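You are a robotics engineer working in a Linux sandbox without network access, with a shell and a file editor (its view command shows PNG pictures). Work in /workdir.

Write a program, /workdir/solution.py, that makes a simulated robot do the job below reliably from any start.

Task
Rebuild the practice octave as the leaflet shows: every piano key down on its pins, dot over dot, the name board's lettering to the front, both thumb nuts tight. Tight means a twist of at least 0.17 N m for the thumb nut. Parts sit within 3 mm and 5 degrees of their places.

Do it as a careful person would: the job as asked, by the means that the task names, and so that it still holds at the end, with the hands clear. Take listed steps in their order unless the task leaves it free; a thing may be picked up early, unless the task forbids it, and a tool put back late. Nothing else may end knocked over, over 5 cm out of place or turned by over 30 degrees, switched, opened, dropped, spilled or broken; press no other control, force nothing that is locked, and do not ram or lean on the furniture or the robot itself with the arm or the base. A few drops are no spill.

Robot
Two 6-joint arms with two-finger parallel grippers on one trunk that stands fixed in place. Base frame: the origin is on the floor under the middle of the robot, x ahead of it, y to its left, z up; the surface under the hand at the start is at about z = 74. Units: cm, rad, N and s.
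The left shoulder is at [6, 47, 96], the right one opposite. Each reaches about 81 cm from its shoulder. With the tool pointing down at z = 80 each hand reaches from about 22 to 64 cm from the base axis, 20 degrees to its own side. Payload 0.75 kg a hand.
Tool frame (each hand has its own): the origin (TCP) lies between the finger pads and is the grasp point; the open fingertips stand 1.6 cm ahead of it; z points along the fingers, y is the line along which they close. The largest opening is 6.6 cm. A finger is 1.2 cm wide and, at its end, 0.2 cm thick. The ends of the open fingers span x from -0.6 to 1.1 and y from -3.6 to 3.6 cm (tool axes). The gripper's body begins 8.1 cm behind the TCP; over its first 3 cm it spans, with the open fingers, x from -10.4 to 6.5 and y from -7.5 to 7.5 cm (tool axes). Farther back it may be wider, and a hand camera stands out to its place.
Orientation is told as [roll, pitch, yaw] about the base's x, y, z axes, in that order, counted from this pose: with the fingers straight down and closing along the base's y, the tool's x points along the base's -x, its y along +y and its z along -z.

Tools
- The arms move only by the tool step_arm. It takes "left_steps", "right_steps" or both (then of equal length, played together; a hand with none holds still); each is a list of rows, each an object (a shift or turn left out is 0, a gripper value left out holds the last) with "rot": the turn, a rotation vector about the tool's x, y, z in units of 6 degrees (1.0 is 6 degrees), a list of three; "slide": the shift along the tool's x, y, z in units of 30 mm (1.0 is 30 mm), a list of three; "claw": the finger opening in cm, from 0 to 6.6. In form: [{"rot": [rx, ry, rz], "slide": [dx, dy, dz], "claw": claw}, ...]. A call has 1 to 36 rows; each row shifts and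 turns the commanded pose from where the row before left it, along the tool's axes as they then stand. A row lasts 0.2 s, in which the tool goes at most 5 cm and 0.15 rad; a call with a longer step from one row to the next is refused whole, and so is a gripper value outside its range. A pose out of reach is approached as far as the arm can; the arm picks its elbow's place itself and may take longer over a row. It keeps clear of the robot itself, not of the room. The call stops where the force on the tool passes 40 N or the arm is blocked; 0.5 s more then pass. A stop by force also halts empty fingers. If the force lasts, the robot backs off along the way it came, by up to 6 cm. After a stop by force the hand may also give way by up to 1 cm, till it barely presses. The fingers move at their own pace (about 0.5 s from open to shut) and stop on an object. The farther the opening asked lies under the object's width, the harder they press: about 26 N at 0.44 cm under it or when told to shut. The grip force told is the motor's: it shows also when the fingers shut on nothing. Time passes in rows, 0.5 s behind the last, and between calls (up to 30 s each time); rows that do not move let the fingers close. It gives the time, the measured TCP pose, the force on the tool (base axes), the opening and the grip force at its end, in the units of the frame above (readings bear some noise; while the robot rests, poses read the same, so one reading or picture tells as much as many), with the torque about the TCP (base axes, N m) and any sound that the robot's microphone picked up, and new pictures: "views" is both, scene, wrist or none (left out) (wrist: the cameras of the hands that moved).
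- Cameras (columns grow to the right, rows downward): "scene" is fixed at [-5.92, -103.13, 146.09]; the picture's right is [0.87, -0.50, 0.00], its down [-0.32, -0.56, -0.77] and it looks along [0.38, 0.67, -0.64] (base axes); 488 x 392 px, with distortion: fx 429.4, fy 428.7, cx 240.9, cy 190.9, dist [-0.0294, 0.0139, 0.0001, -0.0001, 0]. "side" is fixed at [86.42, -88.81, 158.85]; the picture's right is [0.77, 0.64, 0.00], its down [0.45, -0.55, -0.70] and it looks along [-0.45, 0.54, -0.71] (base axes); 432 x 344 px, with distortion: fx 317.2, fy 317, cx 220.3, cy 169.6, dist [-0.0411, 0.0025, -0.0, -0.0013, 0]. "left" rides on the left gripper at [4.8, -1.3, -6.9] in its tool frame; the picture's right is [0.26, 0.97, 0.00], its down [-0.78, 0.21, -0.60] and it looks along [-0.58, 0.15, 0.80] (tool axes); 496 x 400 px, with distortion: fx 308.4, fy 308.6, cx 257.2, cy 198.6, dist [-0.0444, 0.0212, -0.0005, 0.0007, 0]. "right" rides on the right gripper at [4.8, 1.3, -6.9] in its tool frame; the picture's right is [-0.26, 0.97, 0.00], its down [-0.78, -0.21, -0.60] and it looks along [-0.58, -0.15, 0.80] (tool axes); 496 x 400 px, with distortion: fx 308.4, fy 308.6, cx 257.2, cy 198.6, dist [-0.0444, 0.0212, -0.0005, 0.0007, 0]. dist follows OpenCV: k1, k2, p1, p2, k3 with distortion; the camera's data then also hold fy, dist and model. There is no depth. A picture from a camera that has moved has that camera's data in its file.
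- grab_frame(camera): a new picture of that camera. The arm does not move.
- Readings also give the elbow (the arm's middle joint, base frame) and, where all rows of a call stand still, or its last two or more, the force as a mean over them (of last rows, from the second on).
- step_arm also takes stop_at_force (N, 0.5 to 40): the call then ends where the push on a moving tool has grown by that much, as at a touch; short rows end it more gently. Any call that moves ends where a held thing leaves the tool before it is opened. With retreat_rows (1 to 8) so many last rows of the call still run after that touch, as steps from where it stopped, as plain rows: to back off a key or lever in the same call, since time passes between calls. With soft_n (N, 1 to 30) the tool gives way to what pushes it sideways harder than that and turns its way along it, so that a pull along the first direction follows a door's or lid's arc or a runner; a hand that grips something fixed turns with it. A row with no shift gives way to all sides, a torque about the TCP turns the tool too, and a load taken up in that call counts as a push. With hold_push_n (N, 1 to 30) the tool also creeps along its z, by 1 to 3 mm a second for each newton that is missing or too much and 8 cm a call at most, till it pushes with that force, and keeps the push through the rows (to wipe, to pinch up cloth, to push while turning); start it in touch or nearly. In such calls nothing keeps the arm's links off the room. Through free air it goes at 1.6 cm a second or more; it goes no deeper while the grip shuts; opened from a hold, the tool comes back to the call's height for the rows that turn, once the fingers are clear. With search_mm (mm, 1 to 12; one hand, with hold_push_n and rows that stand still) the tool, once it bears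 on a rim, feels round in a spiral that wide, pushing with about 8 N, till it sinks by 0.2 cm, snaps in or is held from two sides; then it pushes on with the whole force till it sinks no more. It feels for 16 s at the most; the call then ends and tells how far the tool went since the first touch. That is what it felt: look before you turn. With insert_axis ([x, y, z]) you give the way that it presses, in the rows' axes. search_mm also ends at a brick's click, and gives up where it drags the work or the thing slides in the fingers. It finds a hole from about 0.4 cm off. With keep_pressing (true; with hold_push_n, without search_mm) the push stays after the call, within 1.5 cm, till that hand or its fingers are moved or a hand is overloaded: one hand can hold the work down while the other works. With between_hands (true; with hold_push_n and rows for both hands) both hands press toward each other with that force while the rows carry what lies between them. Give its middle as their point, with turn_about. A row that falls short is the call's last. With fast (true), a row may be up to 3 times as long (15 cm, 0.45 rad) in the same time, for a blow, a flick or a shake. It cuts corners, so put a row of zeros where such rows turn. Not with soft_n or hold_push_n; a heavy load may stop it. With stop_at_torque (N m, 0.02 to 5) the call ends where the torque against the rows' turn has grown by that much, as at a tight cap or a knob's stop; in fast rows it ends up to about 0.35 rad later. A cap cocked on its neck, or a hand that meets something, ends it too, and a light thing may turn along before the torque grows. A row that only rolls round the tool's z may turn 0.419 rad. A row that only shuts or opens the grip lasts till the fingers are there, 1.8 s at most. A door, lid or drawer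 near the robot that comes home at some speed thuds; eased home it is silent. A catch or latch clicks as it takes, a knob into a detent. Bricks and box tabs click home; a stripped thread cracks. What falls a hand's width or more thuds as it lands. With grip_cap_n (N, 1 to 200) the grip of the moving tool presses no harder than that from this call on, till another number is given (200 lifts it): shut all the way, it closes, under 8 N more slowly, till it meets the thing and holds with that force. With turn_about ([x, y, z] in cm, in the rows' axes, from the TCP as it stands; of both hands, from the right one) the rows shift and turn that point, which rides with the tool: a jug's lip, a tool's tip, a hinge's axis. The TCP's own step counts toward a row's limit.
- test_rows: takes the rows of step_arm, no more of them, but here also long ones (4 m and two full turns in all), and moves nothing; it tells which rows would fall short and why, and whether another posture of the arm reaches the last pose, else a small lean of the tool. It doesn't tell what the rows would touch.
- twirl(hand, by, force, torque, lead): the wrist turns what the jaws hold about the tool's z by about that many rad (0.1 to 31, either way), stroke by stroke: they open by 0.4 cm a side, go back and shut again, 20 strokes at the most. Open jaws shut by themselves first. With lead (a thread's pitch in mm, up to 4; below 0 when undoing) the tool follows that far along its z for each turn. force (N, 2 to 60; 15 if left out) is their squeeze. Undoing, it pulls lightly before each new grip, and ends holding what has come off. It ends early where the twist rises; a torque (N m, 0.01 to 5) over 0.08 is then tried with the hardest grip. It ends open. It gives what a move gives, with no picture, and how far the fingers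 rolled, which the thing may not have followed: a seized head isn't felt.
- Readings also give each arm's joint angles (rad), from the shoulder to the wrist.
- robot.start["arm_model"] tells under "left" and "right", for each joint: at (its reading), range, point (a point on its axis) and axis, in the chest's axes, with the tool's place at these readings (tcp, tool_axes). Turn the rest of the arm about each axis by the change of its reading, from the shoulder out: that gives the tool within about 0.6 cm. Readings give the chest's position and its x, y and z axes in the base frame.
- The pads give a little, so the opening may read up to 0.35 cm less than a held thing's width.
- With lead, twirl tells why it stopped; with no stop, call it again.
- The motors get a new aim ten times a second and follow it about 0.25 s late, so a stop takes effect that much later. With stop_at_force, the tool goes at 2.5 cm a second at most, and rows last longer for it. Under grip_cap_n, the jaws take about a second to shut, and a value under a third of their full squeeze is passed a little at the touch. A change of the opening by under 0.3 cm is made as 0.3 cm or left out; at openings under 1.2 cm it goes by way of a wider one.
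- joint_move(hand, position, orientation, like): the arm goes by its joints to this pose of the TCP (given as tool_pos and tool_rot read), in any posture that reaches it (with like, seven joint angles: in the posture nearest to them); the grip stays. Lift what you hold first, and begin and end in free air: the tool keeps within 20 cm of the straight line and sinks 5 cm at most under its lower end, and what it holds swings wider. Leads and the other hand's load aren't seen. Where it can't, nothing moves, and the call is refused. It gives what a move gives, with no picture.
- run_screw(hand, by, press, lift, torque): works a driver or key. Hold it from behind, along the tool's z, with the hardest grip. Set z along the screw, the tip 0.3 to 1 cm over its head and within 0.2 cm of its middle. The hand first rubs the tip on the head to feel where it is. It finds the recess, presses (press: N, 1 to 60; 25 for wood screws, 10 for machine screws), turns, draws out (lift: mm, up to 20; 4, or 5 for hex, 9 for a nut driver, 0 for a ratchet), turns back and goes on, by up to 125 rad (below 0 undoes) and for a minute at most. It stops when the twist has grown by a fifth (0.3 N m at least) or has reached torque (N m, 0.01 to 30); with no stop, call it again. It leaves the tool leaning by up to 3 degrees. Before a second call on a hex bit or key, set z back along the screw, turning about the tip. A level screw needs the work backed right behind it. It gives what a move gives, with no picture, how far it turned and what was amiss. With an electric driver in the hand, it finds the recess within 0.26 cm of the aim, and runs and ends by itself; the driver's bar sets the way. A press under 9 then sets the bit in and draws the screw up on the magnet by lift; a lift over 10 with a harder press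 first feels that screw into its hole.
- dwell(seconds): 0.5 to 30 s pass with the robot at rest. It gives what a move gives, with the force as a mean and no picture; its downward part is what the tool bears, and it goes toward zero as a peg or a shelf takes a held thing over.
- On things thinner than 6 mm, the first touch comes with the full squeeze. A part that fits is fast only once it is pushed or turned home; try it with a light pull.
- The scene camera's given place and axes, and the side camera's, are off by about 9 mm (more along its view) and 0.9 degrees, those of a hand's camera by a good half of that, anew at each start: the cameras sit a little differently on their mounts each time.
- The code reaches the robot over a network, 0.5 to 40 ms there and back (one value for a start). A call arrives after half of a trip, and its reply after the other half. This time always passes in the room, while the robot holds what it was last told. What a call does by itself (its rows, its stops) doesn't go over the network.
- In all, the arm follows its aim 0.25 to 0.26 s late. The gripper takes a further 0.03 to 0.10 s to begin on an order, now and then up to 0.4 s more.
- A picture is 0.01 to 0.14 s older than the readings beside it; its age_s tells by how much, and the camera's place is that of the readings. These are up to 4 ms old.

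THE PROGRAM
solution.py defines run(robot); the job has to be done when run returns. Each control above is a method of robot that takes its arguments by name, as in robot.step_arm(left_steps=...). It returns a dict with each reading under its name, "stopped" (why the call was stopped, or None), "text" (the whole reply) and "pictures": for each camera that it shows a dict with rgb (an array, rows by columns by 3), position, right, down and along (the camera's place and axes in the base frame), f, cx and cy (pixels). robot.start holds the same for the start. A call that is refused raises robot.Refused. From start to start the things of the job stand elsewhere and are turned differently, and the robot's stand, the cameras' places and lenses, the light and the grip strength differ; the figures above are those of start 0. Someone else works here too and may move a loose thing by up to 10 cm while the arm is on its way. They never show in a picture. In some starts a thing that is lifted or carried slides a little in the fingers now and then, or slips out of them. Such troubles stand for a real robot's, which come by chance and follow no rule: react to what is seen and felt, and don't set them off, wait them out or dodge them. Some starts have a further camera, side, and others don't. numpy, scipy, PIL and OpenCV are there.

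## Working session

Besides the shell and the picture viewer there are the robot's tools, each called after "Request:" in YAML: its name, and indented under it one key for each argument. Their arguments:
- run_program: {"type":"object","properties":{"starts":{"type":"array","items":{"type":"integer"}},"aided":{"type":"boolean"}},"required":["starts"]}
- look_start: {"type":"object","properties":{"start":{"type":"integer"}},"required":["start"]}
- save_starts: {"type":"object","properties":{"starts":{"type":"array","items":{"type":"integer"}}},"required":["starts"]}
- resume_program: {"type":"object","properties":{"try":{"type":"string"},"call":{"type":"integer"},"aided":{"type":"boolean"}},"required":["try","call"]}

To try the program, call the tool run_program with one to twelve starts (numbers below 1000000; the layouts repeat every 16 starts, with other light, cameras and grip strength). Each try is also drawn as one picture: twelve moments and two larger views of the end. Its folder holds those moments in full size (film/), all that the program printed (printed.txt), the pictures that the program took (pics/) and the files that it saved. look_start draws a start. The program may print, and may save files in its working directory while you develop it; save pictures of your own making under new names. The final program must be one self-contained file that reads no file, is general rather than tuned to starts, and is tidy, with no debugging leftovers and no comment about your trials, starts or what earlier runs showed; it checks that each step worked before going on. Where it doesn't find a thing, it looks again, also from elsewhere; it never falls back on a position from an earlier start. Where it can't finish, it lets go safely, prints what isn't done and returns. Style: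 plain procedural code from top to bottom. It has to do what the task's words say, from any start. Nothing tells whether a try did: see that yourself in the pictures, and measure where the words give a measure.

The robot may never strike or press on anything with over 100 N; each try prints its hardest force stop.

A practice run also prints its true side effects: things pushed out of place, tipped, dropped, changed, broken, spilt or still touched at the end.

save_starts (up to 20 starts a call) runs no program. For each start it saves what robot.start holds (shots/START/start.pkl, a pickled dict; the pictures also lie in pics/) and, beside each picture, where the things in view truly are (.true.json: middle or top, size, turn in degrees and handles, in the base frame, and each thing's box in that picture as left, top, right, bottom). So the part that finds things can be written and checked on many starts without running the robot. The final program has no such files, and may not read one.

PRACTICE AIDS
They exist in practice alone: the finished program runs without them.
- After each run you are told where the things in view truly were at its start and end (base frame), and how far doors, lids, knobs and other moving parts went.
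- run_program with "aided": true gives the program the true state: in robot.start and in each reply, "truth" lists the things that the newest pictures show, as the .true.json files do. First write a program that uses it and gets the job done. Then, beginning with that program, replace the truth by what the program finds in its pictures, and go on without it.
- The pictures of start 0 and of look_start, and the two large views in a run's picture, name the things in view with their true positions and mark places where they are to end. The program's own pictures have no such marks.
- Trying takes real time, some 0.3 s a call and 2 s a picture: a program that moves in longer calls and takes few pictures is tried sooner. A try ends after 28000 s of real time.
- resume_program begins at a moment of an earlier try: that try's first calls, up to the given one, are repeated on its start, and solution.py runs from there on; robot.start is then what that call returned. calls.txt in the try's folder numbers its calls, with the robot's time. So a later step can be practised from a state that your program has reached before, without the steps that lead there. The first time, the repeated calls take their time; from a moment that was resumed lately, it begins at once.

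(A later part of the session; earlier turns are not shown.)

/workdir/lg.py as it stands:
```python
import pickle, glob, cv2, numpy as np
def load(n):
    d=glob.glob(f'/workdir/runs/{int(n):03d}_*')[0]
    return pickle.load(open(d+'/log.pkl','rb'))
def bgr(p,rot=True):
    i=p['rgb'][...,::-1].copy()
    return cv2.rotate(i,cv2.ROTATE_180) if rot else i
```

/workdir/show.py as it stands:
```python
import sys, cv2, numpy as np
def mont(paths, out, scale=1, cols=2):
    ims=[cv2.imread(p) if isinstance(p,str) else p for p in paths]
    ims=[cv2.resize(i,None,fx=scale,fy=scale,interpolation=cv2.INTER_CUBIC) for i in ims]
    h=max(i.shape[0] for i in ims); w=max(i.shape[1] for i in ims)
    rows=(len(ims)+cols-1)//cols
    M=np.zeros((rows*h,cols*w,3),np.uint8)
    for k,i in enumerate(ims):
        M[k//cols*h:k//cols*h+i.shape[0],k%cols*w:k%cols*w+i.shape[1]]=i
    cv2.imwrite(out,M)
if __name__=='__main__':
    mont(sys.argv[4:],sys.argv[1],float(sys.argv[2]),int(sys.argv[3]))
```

View /workdir/tmp/a.png

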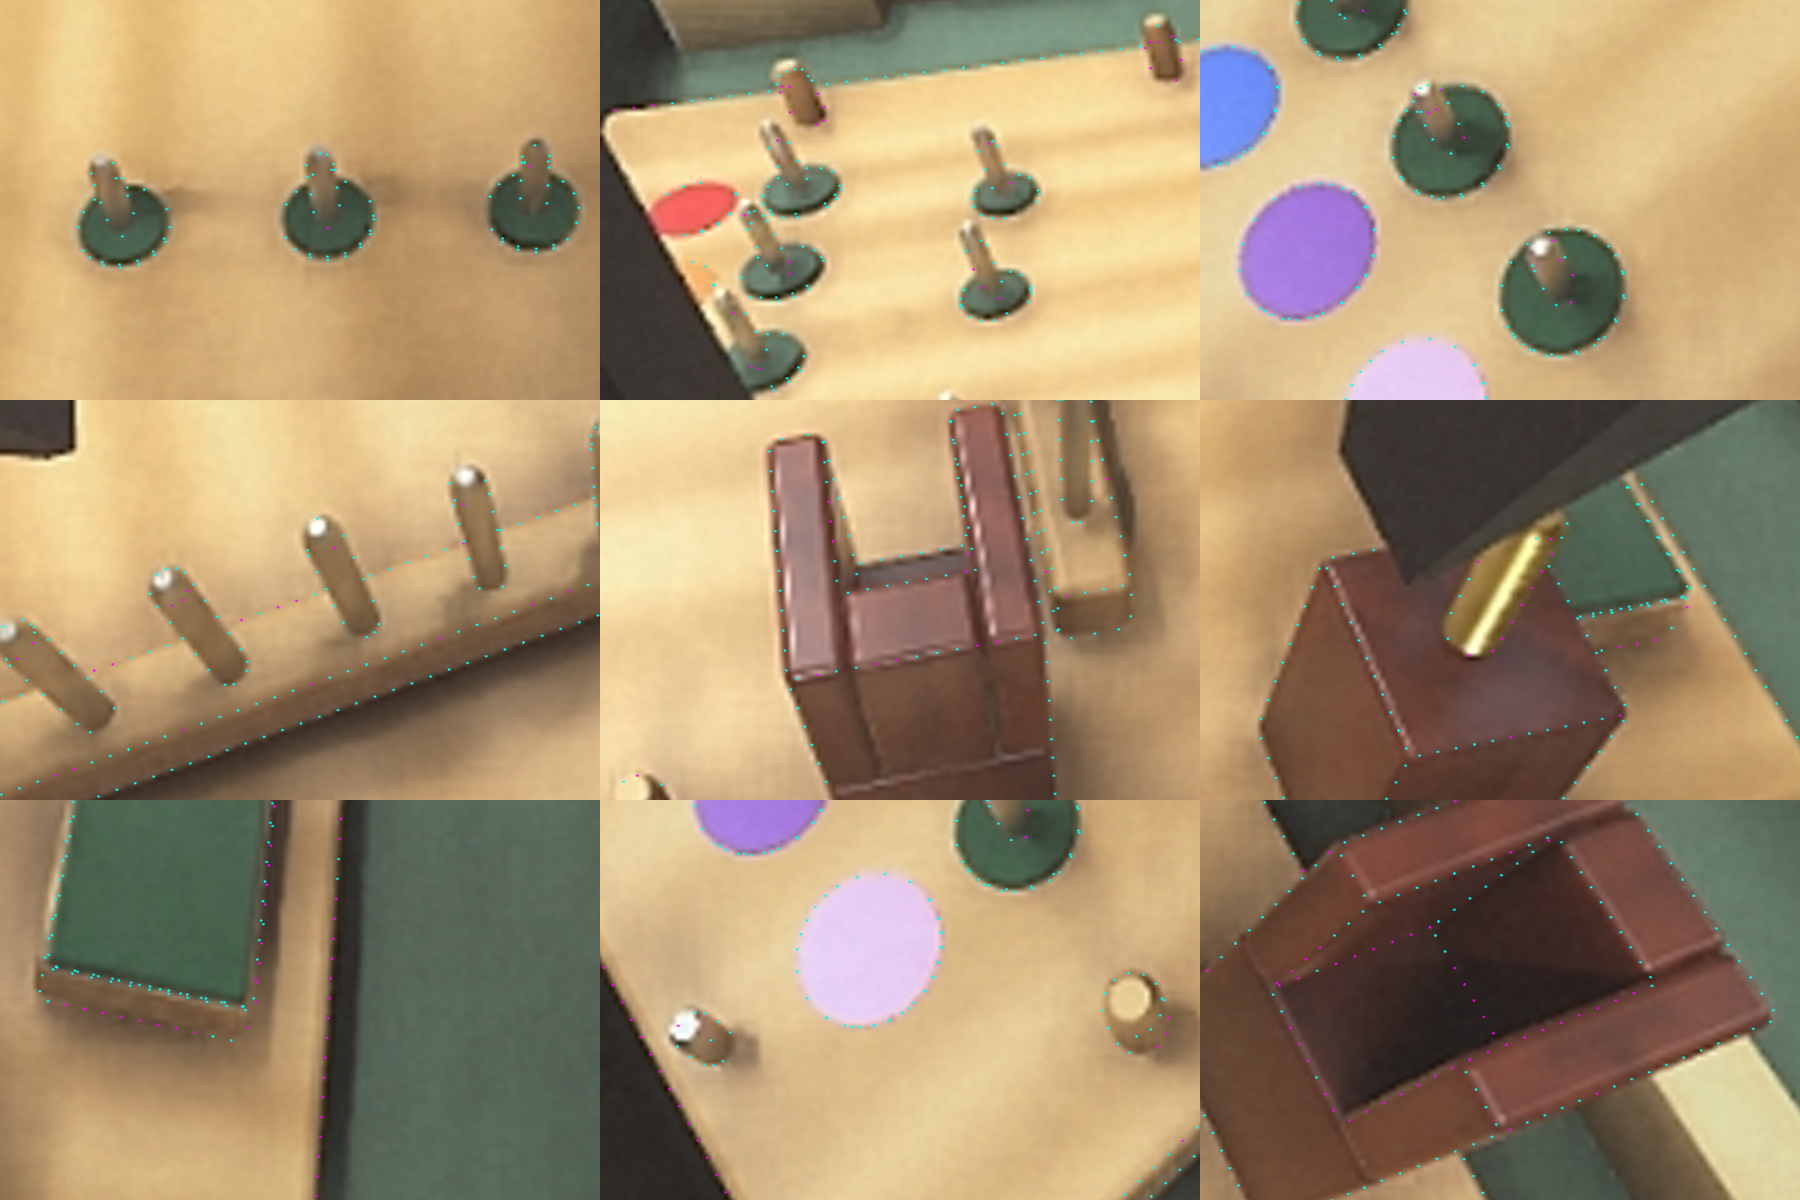

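```bash
cd /workdir && ls && cat src/a_geo.py && cat src/b_fing.py
```

```text
bundle.py
dev.py
ex_lib.py
fit_finger.py
fit_frame.py
fit_frame2.py
fit_frame3.py
fit_kin.py
fit_kin2.py
lg.py
main.py
models_dev.py
ortho.py
pics
runs
shots
show.py
solution.py
src
start0
sysid.py
tmp
import itertools
from types import SimpleNamespace as Record

import cv2
import numpy as np
from scipy.spatial import ConvexHull
from scipy.spatial.transform import Rotation

# ---------------------------------------------------------------- poses (4 x 4, cm)

X, Y, Z = np.eye(3)
DOWN = np.diag([-1.0, 1.0, -1.0])


def turn(vector):
    return cv2.Rodrigues(np.array(vector, float))[0]


def turn_vector(matrix):
    return Rotation.from_matrix(matrix).as_rotvec()


def pose(position=(0, 0, 0), matrix=np.eye(3)):
    result = np.eye(4)
    result[:3, :3], result[:3, 3] = matrix, position
    return result


def inverse(a):
    return pose(-a[:3, :3].T @ a[:3, 3], a[:3, :3].T)


def apply(a, points):
    return np.asarray(points) @ a[:3, :3].T + a[:3, 3]


def twist(six):
    return pose(six[:3], turn(six[3:]))


def untwist(a):
    return np.r_[a[:3, 3], turn_vector(a[:3, :3])]


def shifted(a, shift):
    return pose(a[:3, 3] + shift, a[:3, :3])


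def gap(a, b):
    """Shift and turn from pose a to pose b, in the axes that both are given in."""
    return np.r_[b[:3, 3] - a[:3, 3], turn_vector(b[:3, :3] @ a[:3, :3].T)]


def nudged(a, six):
    return pose(a[:3, 3] + six[:3], turn(six[3:]) @ a[:3, :3])


def norm(vector):
    return float(np.linalg.norm(vector))


# ---------------------------------------------------------------- shapes made of convex solids

PAINTS = {
    "table": (88, 122, 98), "board": (222, 174, 112), "wood": (226, 198, 132), "white": (232, 236, 238),
    "black": (42, 40, 42), "mahogany": (108, 56, 50), "felt": (52, 84, 62), "steel": (150, 122, 88),
    "brass": (150, 122, 48), "hole": (62, 52, 36), "finger": (52, 50, 50),
    "red": (222, 70, 74), "orange": (238, 146, 78), "yellow": (232, 226, 80), "green": (66, 164, 82),
    "teal": (66, 176, 190), "blue": (66, 100, 216), "purple": (122, 66, 180), "pink": (232, 156, 206),
}
PAINT = {name: number for number, name in enumerate(PAINTS)}
LOG_PAINTS = np.log(np.array(list(PAINTS.values())) + 15.0)


def solid(points, paint, traced=True):
    """A convex solid; only the edges of traced solids are sought in pictures."""
    return Record(points=np.array(points, float), paint=PAINT[paint], traced=traced)


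def box(xs, ys, zs, paint, traced=True):
    return solid(list(itertools.product(xs, ys, zs)), paint, traced)


def rod(x, y, radius, zs, paint, sides=12, traced=True):
    angles = (np.arange(sides) + 0.5) * 2 * np.pi / sides
    radius = radius * (1 + 3.3 / sides ** 2)
    return solid([(x + radius * np.cos(a), y + radius * np.sin(a), z) for z in zs for a in angles], paint, traced)


def padded(rows, length):
    return rows[np.minimum(np.arange(length), len(rows) - 1)]


def shape(solids):
    """Packs solids into arrays of corners, face planes and edges."""
    all_planes, edges, faces = [], [], []
    for number, item in enumerate(solids):
        planes = ConvexHull(item.points).equations
        planes = planes[np.unique(planes.round(4) + 0.0, axis=0, return_index=True)[1]]
        on_face = np.abs(item.points @ planes[:, :3].T + planes[:, 3]) < 1e-4
        all_planes.append(padded(planes, 18))
        for i, j in itertools.combinations(range(len(planes)), 2) if item.traced else ():
            shared = np.flatnonzero(on_face[:, i] & on_face[:, j])
            if len(shared) == 2:
                edges.append((number, *shared))
                faces.append((planes[i], planes[j]))
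    corners = np.array([padded(item.points, 32) for item in solids])
    edges, faces = np.array(edges, int).reshape(-1, 3), np.array(faces).reshape(-1, 2, 4)
    return Record(corners=corners, planes=np.array(all_planes), paint=np.array([item.paint for item in solids]),
                  edges=edges, ends=corners[edges[:, :1], edges[:, 1:]], faces=faces,
                  sharp=(faces[:, 0, :3] * faces[:, 1, :3]).sum(1) < 0.68,
                  low=corners.min((0, 1)), high=corners.max((0, 1)))


def finger_solids(opening, margin=0.0):
    """The two tapered fingers in the tool's frame, grown by a margin."""
    solids = []
    for side in (1, -1):
        tip = itertools.product((-0.204 - margin, 0.803 + margin), (-0.006 - margin, 0.162 + margin), (1.627 + margin,))
        root = itertools.product((-2.452 - margin, 2.027 + margin), (0.622 - margin, 2.949 + margin), (-4.6,))
        solids.append(solid([(x, side * (opening / 2 + y), z) for x, y, z in (*tip, *root)], "finger"))
    return solids


def finger_mask(opening):
    """What the fingers and their rounded roots hide from the hand's camera."""
    profile = ((2.1, -4.3), (2.9, -4.7), (3.25, -5.4), (3.1, -6.4), (-2.6, -4.3), (-3.2, -6.4))
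    roots = [solid([(x, side * (opening / 2 + y), z) for x, z in profile for y in (0.55, 3.1)], "finger")
             for side in (1, -1)]
    return shape(finger_solids(opening, 0.05) + roots)
```

```bash
cd /workdir && cat src/c_vis.py && cat dev.py && cat bundle.py && cat models_dev.py
```

```text
# ---------------------------------------------------------------- matching shapes to pictures

def to_pixels(picture, flat):
    """Pixels of points on the camera's plane z = 1."""
    x, y = flat[..., 0], flat[..., 1]
    k1, k2, p1, p2, k3 = picture.get("dist", np.zeros(5))
    r = np.minimum(x * x + y * y, 2.5)
    scale = 1 + r * (k1 + r * (k2 + r * k3))
    column = picture["f"] * (x * scale + 2 * p1 * x * y + p2 * (r + 2 * x * x)) + picture["cx"]
    row = picture.get("fy", picture["f"]) * (y * scale + p1 * (r + 2 * y * y) + 2 * p2 * x * y) + picture["cy"]
    return column.astype(np.float32), row.astype(np.float32)


def colours_at(picture, flat):
    """Colours at a two-dimensional array of such points, and which of them lie in the picture."""
    column, row = to_pixels(picture, flat)
    height, width = picture["rgb"].shape[:2]
    inside = (column > 2) & (column < width - 3) & (row > 2) & (row < height - 3)
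    return cv2.remap(picture["rgb"].astype(np.float32), column, row, cv2.INTER_LINEAR), inside


def cast(bodies, flat):
    """Depth, paint, face normal and body of what each ray meets first; bodies are (shape, pose in camera)."""
    corners = np.concatenate([apply(a, form.corners) for form, a in bodies])
    planes = np.concatenate([form.planes @ inverse(a) for form, a in bodies])
    paints = np.concatenate([form.paint for form, a in bodies])
    owners = np.concatenate([np.full(len(form.paint), n) for n, (form, a) in enumerate(bodies)])
    outline = corners[..., :2] / np.maximum(corners[..., 2:], 1e-3)
    crosses = (corners[..., 2].min(1) < 1e-3)[:, None]
    low, high = np.where(crosses, -9, outline.min(1)), np.where(crosses, 9, outline.max(1))
    near = ((flat[:, :1] > low[:, 0]) & (flat[:, :1] < high[:, 0])
            & (flat[:, 1:] > low[:, 1]) & (flat[:, 1:] < high[:, 1]))
    ray, item = np.nonzero(near)
    tested = planes[item]
    slope = tested[..., 0] * flat[ray, :1] + tested[..., 1] * flat[ray, 1:] + tested[..., 2]
    depth = -tested[..., 3] / np.where(np.abs(slope) < 1e-9, 1e-9, slope)
    entries = np.where(slope < 0, depth, -np.inf)
    entry, face = entries.max(1), entries.argmax(1)
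    hits = np.flatnonzero((entry > 0) & (entry < np.where(slope >= 0, depth, np.inf).min(1)))
    hits = hits[np.argsort(entry[hits])]
    hits = hits[np.unique(ray[hits], return_index=True)[1]]
    met = Record(depth=np.full(len(flat), 999.0), paint=np.full(len(flat), PAINT["table"]),
                 normal=np.zeros((len(flat), 3)), body=np.full(len(flat), -1))
    met.depth[ray[hits]], met.paint[ray[hits]] = entry[hits], paints[item[hits]]
    met.normal[ray[hits]], met.body[ray[hits]] = tested[hits, face[hits], :3], owners[item[hits]]
    return met


def edge_points(form, a, spacing):
    """Points in the camera's frame along those edges of a shape that face it, evenly spaced in the picture."""
    facing = form.faces @ inverse(a)[:, 3] > 0
    chosen = np.flatnonzero(np.where(form.sharp, facing.any(1), facing[:, 0] != facing[:, 1]))
    ends = apply(a, form.ends[chosen])
    walls = np.array([[1, 0, 0.9], [-1, 0, 0.9], [0, 1, 0.72], [0, -1, 0.72], [0, 0, 1]])
    first, last = ends[:, 0] @ walls.T - 0.2, ends[:, 1] @ walls.T - 0.2
    crossing = first / np.where(np.abs(first - last) < 1e-9, 1e-9, first - last)
    begin = np.where(first < 0, np.where(last < 0, 2, crossing), 0).max(1)
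    end = np.where(last < 0, crossing, 1).min(1)
    kept = begin < end
    chosen, ends, begin, end = chosen[kept], ends[kept], begin[kept], end[kept]
    along = ends[:, 1] - ends[:, 0]
    p, q = ends[:, 0] + begin[:, None] * along, ends[:, 0] + end[:, None] * along
    span = q[:, :2] / q[:, 2:] - p[:, :2] / p[:, 2:]
    length = np.linalg.norm(span, axis=1)
    counts = (length / spacing + (chosen * 0.618) % 1).astype(int)
    edge = np.repeat(np.arange(len(counts)), counts)
    share = (np.arange(len(edge)) - np.repeat(np.cumsum(counts) - counts, counts) + 0.5) / counts[edge]
    share = share * p[edge, 2] / (share * p[edge, 2] + (1 - share) * q[edge, 2])
    across = np.c_[-span[edge, 1], span[edge, 0]] / length[edge, None]
    return p[edge] + share[:, None] * (q - p)[edge], across, chosen[edge]


def find_edges(picture, bodies, sought, reach, spacing=6.0, masks=()):
    """For points on the visible edges of the sought bodies: the likeliest edges in the picture across them."""
    pixel = 1 / picture["f"]
    found = [edge_points(*bodies[n], spacing * pixel) for n in sought]
    points, across, edge = (np.concatenate(column) for column in zip(*found))
    body = np.concatenate([np.full(len(item[0]), n) for n, item in zip(sought, found)])
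    flat, count = points[:, :2] / points[:, 2:], len(points)
    met = cast(bodies, np.concatenate([flat - 1.6 * pixel * across, flat + 1.6 * pixel * across, flat]))
    one, two = slice(0, count), slice(count, 2 * count)
    differs = met.paint[one] != met.paint[two]
    bends = (met.normal[one] * met.normal[two]).sum(1) < 0.75
    steps = np.abs(met.depth[one] - met.depth[two]) > 0.04 * points[:, 2]
    keep = (met.depth[2 * count:] > points[:, 2] - 0.08) & (differs | bends | steps)
    keep &= (met.body[one] == body) | (met.body[two] == body)
    if len(masks):
        keep &= cast(masks, flat).depth > points[:, 2]
    change = (LOG_PAINTS[met.paint[two]] - LOG_PAINTS[met.paint[one]])[keep]
    seen = Record(points=points[keep], across=across[keep], flat=flat[keep], body=body[keep], edge=edge[keep],
                  clear=differs[keep], offsets=np.zeros((keep.sum(), 4)), odds=np.zeros((keep.sum(), 4)),
                  inside=np.zeros(keep.sum(), bool))
    if not keep.any():
        return seen

    stations = np.arange(-reach - 3, reach + 4)
    line = seen.flat[:, None] + stations[:, None] * pixel * seen.across[:, None]
    sideways = (seen.across[:, ::-1] * [pixel, -pixel])[:, None]
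    profile, inside = colours_at(picture, line)
    for side in (-1.3, 1.3):
        profile += colours_at(picture, line + side * sideways)[0]
    profile /= 3
    slope = np.linalg.norm(profile[:, 4:-2] - profile[:, 2:-4], axis=2)
    logs = np.log(profile + 15)
    step = (logs[:, 5:-1] + logs[:, 6:] - logs[:, 1:-5] - logs[:, :-6]) / 2
    miss = step - change[:, None]
    spread = (0.3 ** 2 * np.ones((3, 3)) + 0.075 ** 2 * np.eye(3)
              + 0.35 ** 2 * change[:, :, None] * change[:, None, :])
    likeness = np.exp(-0.4 * np.einsum("nsi,nij,nsj->ns", miss, np.linalg.inv(spread), miss, optimize=True))
    contrast = (slope / (profile[:, 3:-3].mean(2) + 25)) ** 2
    odds = (likeness + 0.01) * contrast / (contrast + 0.2 ** 2) * (inside[:, :-6] & inside[:, 6:])
    odds[:, 1:-1] *= (slope[:, 1:-1] >= slope[:, :-2]) & (slope[:, 1:-1] > slope[:, 2:])
    best = 1 + np.argsort(-odds[:, 1:-1], axis=1)[:, :4]
    before, peak, after = (np.take_along_axis(slope, best + k, 1) for k in (-1, 0, 1))
    seen.offsets = best - reach + np.clip(0.5 * (after - before) / (np.abs(2 * peak - before - after) + 1e-6), -1, 1)
    seen.odds = np.take_along_axis(odds, best, 1) * np.where(seen.clear, 1.0, 0.35)[:, None]
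    seen.inside = inside[:, reach] & inside[:, reach + 6]
    return seen


def assign(seen, moved, blur):
    """Residuals and weights of edge points that have moved so many pixels, for a given uncertainty."""
    miss = seen.offsets - moved[:, None]
    odds = seen.odds * np.exp(-0.5 * (miss / blur) ** 2)
    total = odds.sum(1) + 1e-9
    return (odds * miss).sum(1) / total, total / (total + 0.08)


def edge_jacobian(points, across, focal, a):
    """Pixels across the edges per unit of a twist in the frame a (a pose in the camera's frame)."""
    slope = focal * np.c_[across, -(across * points[:, :2]).sum(1) / points[:, 2]] / points[:, 2:]
    return np.c_[slope @ a[:3, :3], np.cross(points - a[:3, 3], slope) @ a[:3, :3]]
import sys,os,pickle,glob,time
for f in sorted(glob.glob('/workdir/src/*.py')): exec(compile(open(f).read(),f,'exec'))
from show import mont
from lg import load,bgr
np.set_printoptions(precision=3,suppress=True,linewidth=170)
def campose(p): 
    return pose(p['position'],Rotation.from_matrix(np.array([p['right'],p['down'],p['along']]).T).as_matrix())
def overlay(pic,bodies,sought=None,scale=2,rot=True,masks=(),spacing=2.5,crop=None):
    im=cv2.resize(bgr(pic,False),None,fx=scale,fy=scale,interpolation=cv2.INTER_CUBIC)
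    s=find_edges(pic,bodies,range(len(bodies)) if sought is None else sought,3,spacing,masks)
    if len(s.flat):
        r,w=assign(s,np.zeros(len(s.flat)),1.0)
        c,rr=to_pixels(pic,s.flat)
        for a,b,ww in zip(c,rr,w): cv2.circle(im,(int((a+.5)*scale*16-8),int((b+.5)*scale*16-8)),10,(255,255,0) if ww>0.4 else (255,0,255),-1,cv2.LINE_AA,4)
    if crop: im=im[crop[1]*scale:crop[3]*scale,crop[0]*scale:crop[2]*scale]
    return cv2.rotate(im,cv2.ROTATE_180) if rot else im
from dev import *
import json
def fit_cam(pic,bodies_w,C,sought,masks=(),sched=((20,8),(12,4),(6,2),(4,1)),sig=(1,1,1,.06,.06,.06)):
    # C camera pose in world
    C0=C.copy(); W=np.diag(1/np.array(sig)**2)
    for reach,blur in sched:
        s=find_edges(pic,[(f,inverse(C)@a) for f,a in bodies_w],sought,reach,masks=masks)
        if not len(s.flat): return C,0,0
        J=-edge_jacobian(s.points,s.across,pic['f'],np.eye(4)); d=np.zeros(6); e0=untwist(inverse(C0)@C)
        for b in np.geomspace(blur,blur/2,6):
            r,w=assign(s,J@d,b); w2=w/(b*b*4)
            d+=np.linalg.solve((J.T*w2)@J+W,(J.T*w2)@r-W@(e0+d))
        C=C@twist(d)
    return C,w[s.clear&s.inside].mean(),np.sqrt((w*r*r).sum()/w.sum())
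def bundle(build,par,free,pics,cams,masks,iters=4,reach=5,blur=1.5,fixcam=False,prior=0.3,camprior=None,verbose=True):
    """build(par)-> list of (solids, pose) ; optimises free params and camera poses"""
    for it in range(iters):
        B=build(par); shapes=[(shape(s),a) for s,a in B]
        def ends(B2): return [apply(a,np.array([padded(i.points,32) for i in s])[f.edges[:,:1],f.edges[:,1:]]) for (s,a),(f,_) in zip(B2,shapes)]
        E0=ends(B); dE=[]
        for k in free:
            p2=dict(par); p2[k]+=1e-3; dE.append([(a-b)/1e-3 for a,b in zip(ends(build(p2)),E0)])
        dE=[np.array([d[n] for d in dE]) for n in range(len(B))]
        n=len(free); data=[]
        for pic,C,m in zip(pics,cams,masks):
            sought=[i for i in range(len(B)) if len(shapes[i][0].edges)]
            s=find_edges(pic,[(f,inverse(C)@a) for f,a in shapes],sought,reach,4,masks=m)
            Jc=-edge_jacobian(s.points,s.across,pic['f'],np.eye(4)); g=-Jc[:,:3]@C[:3,:3].T; Pw=apply(C,s.points)
            Jp=np.zeros((len(Pw),n))
            for b in sought:
                k=s.body==b; e=E0[b][s.edge[k]]; t=((Pw[k]-e[:,0])*(e[:,1]-e[:,0])).sum(1)/((e[:,1]-e[:,0])**2).sum(1)
                d=dE[b][:,s.edge[k]]; Jp[k]=np.einsum('pni,ni->np',d[:,:,0]*(1-t)[:,None]+d[:,:,1]*t[:,None],g[k])
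            data.append((s,Jp,Jc))
        x=np.zeros(n); dc=np.zeros((len(pics),6))
        for b in np.geomspace(blur,blur*0.6,6):
            H=np.eye(n)/prior**2*10; g=-H@x; keep=[]; rs=[]
            for i,(s,Jp,Jc) in enumerate(data):
                r,w=assign(s,Jp@x+Jc@dc[i],b); rs.append((np.sqrt((w*r*r).sum()/(w.sum()+1e-9)),w.mean()))
                Hcc=(Jc.T*w)@Jc+np.diag([1,1,1,300,300,300.])*(1e9 if fixcam else 1); Hpc=(Jp.T*w)@Jc; gc=(Jc.T*w)@r; Hi=np.linalg.inv(Hcc)
                H=H+(Jp.T*w)@Jp-Hpc@Hi@Hpc.T; g=g+(Jp.T*w)@r-Hpc@Hi@gc; keep.append((Hi,Hpc,gc))
            dx=np.linalg.solve(H,g); x+=dx
            for i,(Hi,Hpc,gc) in enumerate(keep): dc[i]+=Hi@(gc-Hpc.T@dx)
        for k,v in zip(free,x): par[k]+=v
        for i in range(len(cams)): cams[i]=cams[i]@twist(dc[i])
        if verbose: print('it',it,'rms,w',np.mean(rs,0),'maxstep',abs(x).max().round(3))
    return dict(zip(free,np.sqrt(np.diag(np.linalg.inv(H)))))
def pp(par,sd=None): print(' '.join(f"{k}={v:.3f}"+(f"({sd[k]:.2f})" if sd and k in sd and sd[k]>0.015 else '') for k,v in par.items()))
from bundle import *
def toolpose(r,h): return pose(r[h+'_tool_pos'],Rotation.from_euler('xyz',r[h+'_tool_rot']).as_matrix()@DOWN)
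def mount(r,h,err): 
    C=inverse(toolpose(r,h))@campose(r['pictures'][h]); return nudged(C,np.array(err))
ERR0={'right':[-0.336,-0.387,0.327,-0.001,0,-0.004],'left':[0.431,0.726,-0.474,-0.007,-0.006,0.001]}
DOTS=['red','orange','yellow','green','teal','blue','purple','pink']
FP=dict(W=12.,Lb=28.,T=1.2,pitch=2.4,dx=2.4,dr=.8,wx=4.45,wr=.7,fh=.2,bx=8.4,br=.6,b0=7.55,b1=4.7,b2=.45,b3=-2.3,b4=-5.1,fpr=.17,fph=1.4,bph=1.4,
  rx=17.,rw=.5,ry=9.9,rh=1.0,pr=.17,ph=3.2,d1=4.9,d2=12.,dy=11.05,dwr=.3,dh=.8,sx=.55,sy=8.35,sr=.2,sh=.8,
  px0=14.,px1=16.2,py0=9.75,py1=12.,pz=6.,pzs=3.3,pw=.55,pwy=.5,qx0=22.,qx1=24.2,qy0=9.8,qy1=12.,qz=3.3,stx=23.1,sty=10.9,str=.3,sth=2.,kx0=25.1,kx1=27.4,ky=10.,kz=.7,kz2=1.0,kin=0.02)
for i,y in enumerate([9.5,7.8,6.25,4.7,3.2,1.7,.2,-1.3,-2.9,-4.4,-5.9,-7.4,-9.4]): FP[f'p{i}']=y
def frame_solids(p):
    T=p['T']; S=[box((p['L0'],p['Lb']),(-p['W'],p['W']),(0,T),'board')]
    for i,c in enumerate(DOTS):
        y=(3.5-i)*p['pitch']
        S+=[rod(p['dx'],y,p['dr'],(T-.02,T+.005),c,16),rod(p['wx'],y,p['wr'],(T,T+p['fh']),'felt',16),rod(p['wx'],y,p['fpr'],(T+p['fh'],T+p['fph']),'steel')]
    for i in range(5): S+=[rod(p['bx'],p[f'b{i}'],p['br'],(T,T+p['fh']),'felt',16),rod(p['bx'],p[f'b{i}'],p['fpr'],(T+p['fh'],T+p['bph']),'steel')]
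    S.append(box((p['rx']-p['rw'],p['rx']+p['rw']),(-p['ry'],p['ry']),(T,T+p['rh']),'board'))
    for i in range(13): S.append(rod(p['rx'],p[f'p{i}'],p['pr'],(T+p['rh'],T+p['ph']),'steel'))
    for g in (1,-1):
        S+=[rod(p[k],g*p['dy'],p['dwr'],(T,T+p['dh']),'board') for k in ('d1','d2')]
        S.append(rod(p['sx'],g*p['sy'],p['sr'],(T,T+p['sh']),'steel'))
        ys=(g*p['py0'],g*p['py1'])
        S+=[box((p['px0'],p['px1']),ys,(T,T+p['pzs']),'mahogany'),box((p['px0'],p['px0']+p['pw']),ys,(T+p['pzs'],T+p['pz']),'mahogany'),box((p['px1']-p['pw'],p['px1']),ys,(T+p['pzs'],T+p['pz']),'mahogany'),box((p['px0']+p['pw'],p['px1']-p['pw']),(g*(p['py1']-p['pwy']),g*p['py1']),(T+p['pzs'],T+p['pz']),'mahogany')]
        S+=[box((p['qx0'],p['qx1']),(g*p['qy0'],g*p['qy1']),(T,T+p['qz']),'mahogany'),rod(p['stx'],g*p['sty'],p['str'],(T+p['qz'],T+p['qz']+p['sth']),'brass')]
    S+=[box((p['kx0'],p['kx1']),(-p['ky'],p['ky']),(T,T+p['kz']),'board'),box((p['kx0']+p['kin'],p['kx1']-p['kin']),(-p['ky']+p['kin'],p['ky']-p['kin']),(T+p['kz'],T+p['kz2']),'felt')]
    return S
```

```bash
cd /workdir && cat ex_lib.py && cat main.py && cat lg.py show.py && cat fit_finger.py
```

```text
import numpy as np, pickle, os, time
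from scipy.spatial.transform import Rotation as Rot
R0=np.diag([-1.,1.,-1.])
def rmat(rpy): return Rot.from_euler('xyz',rpy).as_matrix()@R0
def rpy(R): return Rot.from_matrix(R@R0).as_euler('xyz')
def expm(w): return Rot.from_rotvec(w).as_matrix()
def logm(R): return Rot.from_matrix(R).as_rotvec()
def TT(R,p):
    T=np.eye(4); T[:3,:3]=R; T[:3,3]=p; return T
def P(p,r=(0,0,0)): return TT(rmat(r),p)
class S: pass
st=S(); st.log=[]; st.cmd={}; st.arm={}
JI=[0,1,3,4,5,6]
def load_arm(start):
    for h in ('left','right'):
        m=start['arm_model'][h]; c=np.array([0,0,96.])
        ax=np.array(m['axis'])[JI]; ax/=np.linalg.norm(ax,axis=1)[:,None]
        st.arm[h]=dict(at=np.array(m['at'])[JI],pt=np.array(m['point'])[JI]+c,ax=ax,T=TT(Rot.from_matrix(np.array(m['tool_axes']).T).as_matrix(),np.array(m['tcp'])+c))
def fk(h,q,jac=False):
    a=st.arm[h]; T=np.eye(4); ax=[];pt=[]
    for j in range(6):
        ax.append(T[:3,:3]@a['ax'][j]); pt.append(T[:3,:3]@a['pt'][j]+T[:3,3])
        R=expm(a['ax'][j]*(q[j]-a['at'][j])); T=T@TT(R,a['pt'][j]-R@a['pt'][j])
    T=T@a['T']
    if not jac: return T
    ax=np.array(ax);pt=np.array(pt)
    return T,np.vstack([np.cross(ax,T[:3,3]-pt).T,ax.T])
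def ik(h,T,q):
    q=np.array(q,float)
    for i in range(30):
        U,J=fk(h,q,True); e=np.r_[T[:3,3]-U[:3,3],logm(T[:3,:3]@U[:3,:3].T)]
        d=np.linalg.solve(J.T@J+1e-6*np.eye(6),J.T@e); q+=d*min(1,0.3/max(1e-9,abs(d).max()))
        if abs(d).max()<1e-6: break
    return q
def init(robot):
    st.robot=robot; st.last=robot.start
    if 'arm_model' in robot.start: load_arm(robot.start)
    for h in ('left','right'): st.cmd[h]=pose(h)
def pose(h,r=None):
    r=r or st.last
    return P(r[h+'_tool_pos'],r[h+'_tool_rot'])
def joints(h,r=None):
    r=r or st.last
    return np.array(r[h+'_joint angles'])[JI]
def rows_between(A,B,vmax=4.0,wmax=0.13,n=None):
    w=logm(A[:3,:3].T@B[:3,:3]); d=B[:3,3]-A[:3,3]
    n=n or int(max(1,np.ceil(np.linalg.norm(d)/vmax),np.ceil(np.linalg.norm(w)/wmax)))
    rows=[];R=A[:3,:3]
    for i in range(n):
        rows.append({'slide':list(map(float,R.T@d/n/3)),'rot':list(map(float,w/n/np.radians(6)))})
        R=R@expm(w/n)
    return rows
def call(name,tag='',**k):
    r=getattr(st.robot,name)(**k)
    if 'left_tool_pos' in r: st.last=r
    st.log.append(dict(name=name,args=k,r=r,cmd={h:c.copy() for h,c in st.cmd.items()},tag=tag))
    return r
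def goto(h,T,views='none',claw=None,still=2,tag='',vmax=4.0,quiet=False,**k):
    rows=rows_between(st.cmd[h],T,vmax)+[{} for i in range(still)]
    if claw is not None: rows[0]['claw']=claw
    st.cmd[h]=T.copy()
    while rows:
        r=call('step_arm',tag,**{h+'_steps':rows[:36]},views=views if len(rows)<=36 else 'none',**k); rows=rows[36:]
    Q=pose(h)
    if not quiet or r['stopped']: print(tag,h,np.round(T[:3,3],2),'err',np.round(Q[:3,3]-T[:3,3],2),np.round(np.degrees(logm(Q[:3,:3]@T[:3,:3].T)),1),'F',r[h+'_contact_force'],r[h+'_grip_width'],r[h+'_grasp_force'],r['stopped'],r['time_s'])
    return r
def claw(h,w,views='none',tag='',**k):
    return call('step_arm',tag,**{h+'_steps':[{'claw':w},{},{}]},views=views,**k)
def save(n='log.pkl'):
    pickle.dump((st.robot.start,st.log),open(n,'wb'))
from_t=time.time()
def run(robot):
    init(robot); rng=np.random.default_rng(0)
    t=time.time()
    goto('right',P([50,-72,86],[0,0,-0.6]),quiet=True)
    goto('left',P([52,38,86],[0,0,0.0]),quiet=True)
    for w in (6.6,5,3.5,2.4,1.2,0):
        for h in ('right','left'): claw(h,w,'wrist',tag='fing')
    t1=time.time(); print('fing',t1-t)
    goto('left',P([30,45,100],[0,0,0.0]),quiet=True)
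    goto('right',P([45,-55,95],[0,0,0.0]),quiet=True,claw=6.6)
    h='right'
    # orbit of the frame
    c=np.array([34,-23.5,76.])
    views=[([24,-23,98],[0,0.15,0.26]),([24,-23,92],[0,0.1,0]),([22,-18,86],[0,0,0]),([22,-29,86],[0,0,0.3]),([30,-17,86],[0,0,0.3]),([31,-29,86],[0,0,0.0]),([38,-17,87],[0,0,0.3]),([38,-30,87],[0,0,0.0]),
      ([36,-23,95],[0,0.45,0.2]),([26,-36,87],[0,0,1.2]),([36,-38,87],[0,0,1.7]),([44,-36,87],[0,0,2.1]),([34,-34,97],[0,0,1.7]),([25,-27,86],[0,0,1.7]),([38,-22,88],[0,0,1.7]),([47,-24,88],[0,0,3.1]),([48,-24,96],[0,0,3.3]),([38,-18,88],[0,0,3.1]),([36,-28,88],[0,0,3.3]),
      ([34,-23,96],[0,0,1.5]),([34,-23,96],[0,0,0]),([36,-11,88],[0,0,-1.3]),([26,-12,86],[0,0,-1.0]),([42,-12,88],[0,0,-1.6]),([34,-12,97],[0,0,-1.3]),([30,-23,92],[0,0,0])]
    for p,r in views: goto(h,P(p,r),'wrist',tag='orbit',still=4,quiet=True)
    t2=time.time(); print('orbit',t2-t1,st.last['time_s'])
    # small moves
    T0=P([29,-23,87],[0,0,0]); goto(h,T0,quiet=True)
    for i in range(120):
        sc=[0.3,0.8,1.5][i%3]
        T=TT(expm(rng.normal(size=3)*0.012*sc)@T0[:3,:3],T0[:3,3]+rng.normal(size=3)*sc*0.8)
        goto(h,T,'wrist' if i<24 else 'none',tag='small',still=3,quiet=True)
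    print('small',time.time()-t2,st.last['time_s'])
    save()
import pickle, glob, cv2, numpy as np
def load(n):
    d=glob.glob(f'/workdir/runs/{int(n):03d}_*')[0]
    return pickle.load(open(d+'/log.pkl','rb'))
def bgr(p,rot=True):
    i=p['rgb'][...,::-1].copy()
    return cv2.rotate(i,cv2.ROTATE_180) if rot else i
import sys, cv2, numpy as np
def mont(paths, out, scale=1, cols=2):
    ims=[cv2.imread(p) if isinstance(p,str) else p for p in paths]
    ims=[cv2.resize(i,None,fx=scale,fy=scale,interpolation=cv2.INTER_CUBIC) for i in ims]
    h=max(i.shape[0] for i in ims); w=max(i.shape[1] for i in ims)
    rows=(len(ims)+cols-1)//cols
    M=np.zeros((rows*h,cols*w,3),np.uint8)
    for k,i in enumerate(ims):
        M[k//cols*h:k//cols*h+i.shape[0],k%cols*w:k%cols*w+i.shape[1]]=i
    cv2.imwrite(out,M)
if __name__=='__main__':
    mont(sys.argv[4:],sys.argv[1],float(sys.argv[2]),int(sys.argv[3]))
from bundle import *
s,L=load(4)
F=[(e['r'],h) for e in L if e['tag']=='fing' for h in e['r']['pictures']]
def toolpose(r,h): return pose(r[h+'_tool_pos'],Rotation.from_euler('xyz',r[h+'_tool_rot']).as_matrix()@DOWN)
par=dict(x0=0.144,x1=1.149,zt=1.253,g=0.0,t=0.12,xa=-1.6,xb=2.55,s=0.33,tb=1.0,xc=2.55)
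ZB=-4.6
def fingers(p,w):
    out=[]
    for sg in (1,-1):
        y=w/2+p['g']
        pts=[(x,sg*yy,p['zt']) for x in (p['x0'],p['x1']) for yy in (y,y+p['t'])]
        pts+=[(p['xa'],sg*(y+p['s']),ZB),(p['xb'],sg*(y+p['s']),ZB),(p['xa'],sg*(y+p['s']+p['tb']),ZB),(p['xb'],sg*(y+p['s']+p['tb']),ZB)]
        out.append(solid(pts,'finger'))
    return out
def fit(views,cams,par,free,sched):
    # views: (pic,w,camidx); shared cameras
    for reach,blur in sched:
        n=len(free); N=n+6*len(cams); data=[]
        for pic,w,ci in views:
            so=fingers(par,w); f=shape(so); C=cams[ci]
            s=find_edges(pic,[(f,inverse(C))],[0],reach,4)
            Pw=apply(C,s.points); k=s.clear&(Pw[:,2]>-3.6)&s.inside
            def ends(so): return np.array([padded(i.points,32) for i in so])[f.edges[:,:1],f.edges[:,1:]]
            E0=ends(so); e=E0[s.edge]; t=((Pw-e[:,0])*(e[:,1]-e[:,0])).sum(1)/((e[:,1]-e[:,0])**2).sum(1)
            J=np.zeros((len(Pw),N)); Jc=-edge_jacobian(s.points,s.across,pic['f'],np.eye(4)); g=-Jc[:,:3]@C[:3,:3].T
            J[:,n+6*ci:n+6*ci+6]=Jc
            for i,kk in enumerate(free):
                p2=dict(par); p2[kk]+=1e-3; d=((ends(fingers(p2,w))-E0)/1e-3)[s.edge]
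                J[:,i]=((d[:,0]*(1-t)[:,None]+d[:,1]*t[:,None])*g).sum(1)
            s.odds*=k[:,None]; data.append((s,J,k))
        x=np.zeros(N); W=np.r_[np.full(n,0.1),np.tile(np.r_[[1/.4**2]*3,[1/.01**2]*3],len(cams))]*0.5
        e0=np.r_[np.zeros(n),np.concatenate([untwist(inverse(a)@b) for a,b in zip(cams0,cams)])]
        for b in np.geomspace(blur,blur/2,8):
            H=np.diag(W); g=-W*(e0+x); st=[]
            for s,J,k in data:
                r,w=assign(s,J@x,b); st.append((np.sqrt((w*r*r).sum()/(w.sum()+1e-9)),w[k].mean())); w=w/max(b,0.7)**2/4; H=H+(J.T*w)@J; g=g+(J.T*w)@r
            x+=np.linalg.solve(H,g)
        for i,kk in enumerate(free): par[kk]+=x[i]
        for i in range(len(cams)): cams[i]=cams[i]@twist(x[n+6*i:n+6*i+6])
    return np.array(st)
views=[(r['pictures'][h],max(r[h+'_grip_width'],0),0 if h=='right' else 1) for r,h in F[:10]]
cams0=[inverse(toolpose(r,h))@campose(r['pictures'][h]) for r,h in F[:2]]; cams=[pickle.load(open('tmp/C0.pkl','rb')),cams0[1].copy()]
S=((30,14),(20,8),(10,4),(5,2),(4,1))
fit(views,cams,par,[],S)
print(fit(views,cams,par,['x0','g','t','xa','xb','s','tb'],S[2:]+S[3:])); pp(par)
for sn in range(1,16):
    d=pickle.load(open(f'shots/{sn}/start.pkl','rb'))
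    for h in ('right','left'):
        views.append((d['pictures'][h],d[h+'_grip_width'],len(cams))); cams0.append(inverse(toolpose(d,h))@campose(d['pictures'][h])); cams.append(cams0[-1].copy())
fit(views,cams,par,[],((45,20),)+S)
st=fit(views,cams,par,['x0','x1','zt','g','t','xa','xb','s','tb'],S[2:]+S[3:]); pp(par); print(st[10:].T)
E=np.array([np.r_[b[:3,3]-a[:3,3],turn_vector(b[:3,:3]@a[:3,:3].T)] for a,b in zip(cams0,cams)]); print(E.mean(0),E.std(0)); print(E[:12])
print(np.array([c[:3,3] for c in cams0[::2]]).std(0))
mont([overlay(views[k][0],[(shape(fingers(par,views[k][1])),inverse(cams[views[k][2]]))],scale=1,rot=False,spacing=5) for k in (0,1,4,5,8,9,12,15,19)],'tmp/a.png',1,3)
```

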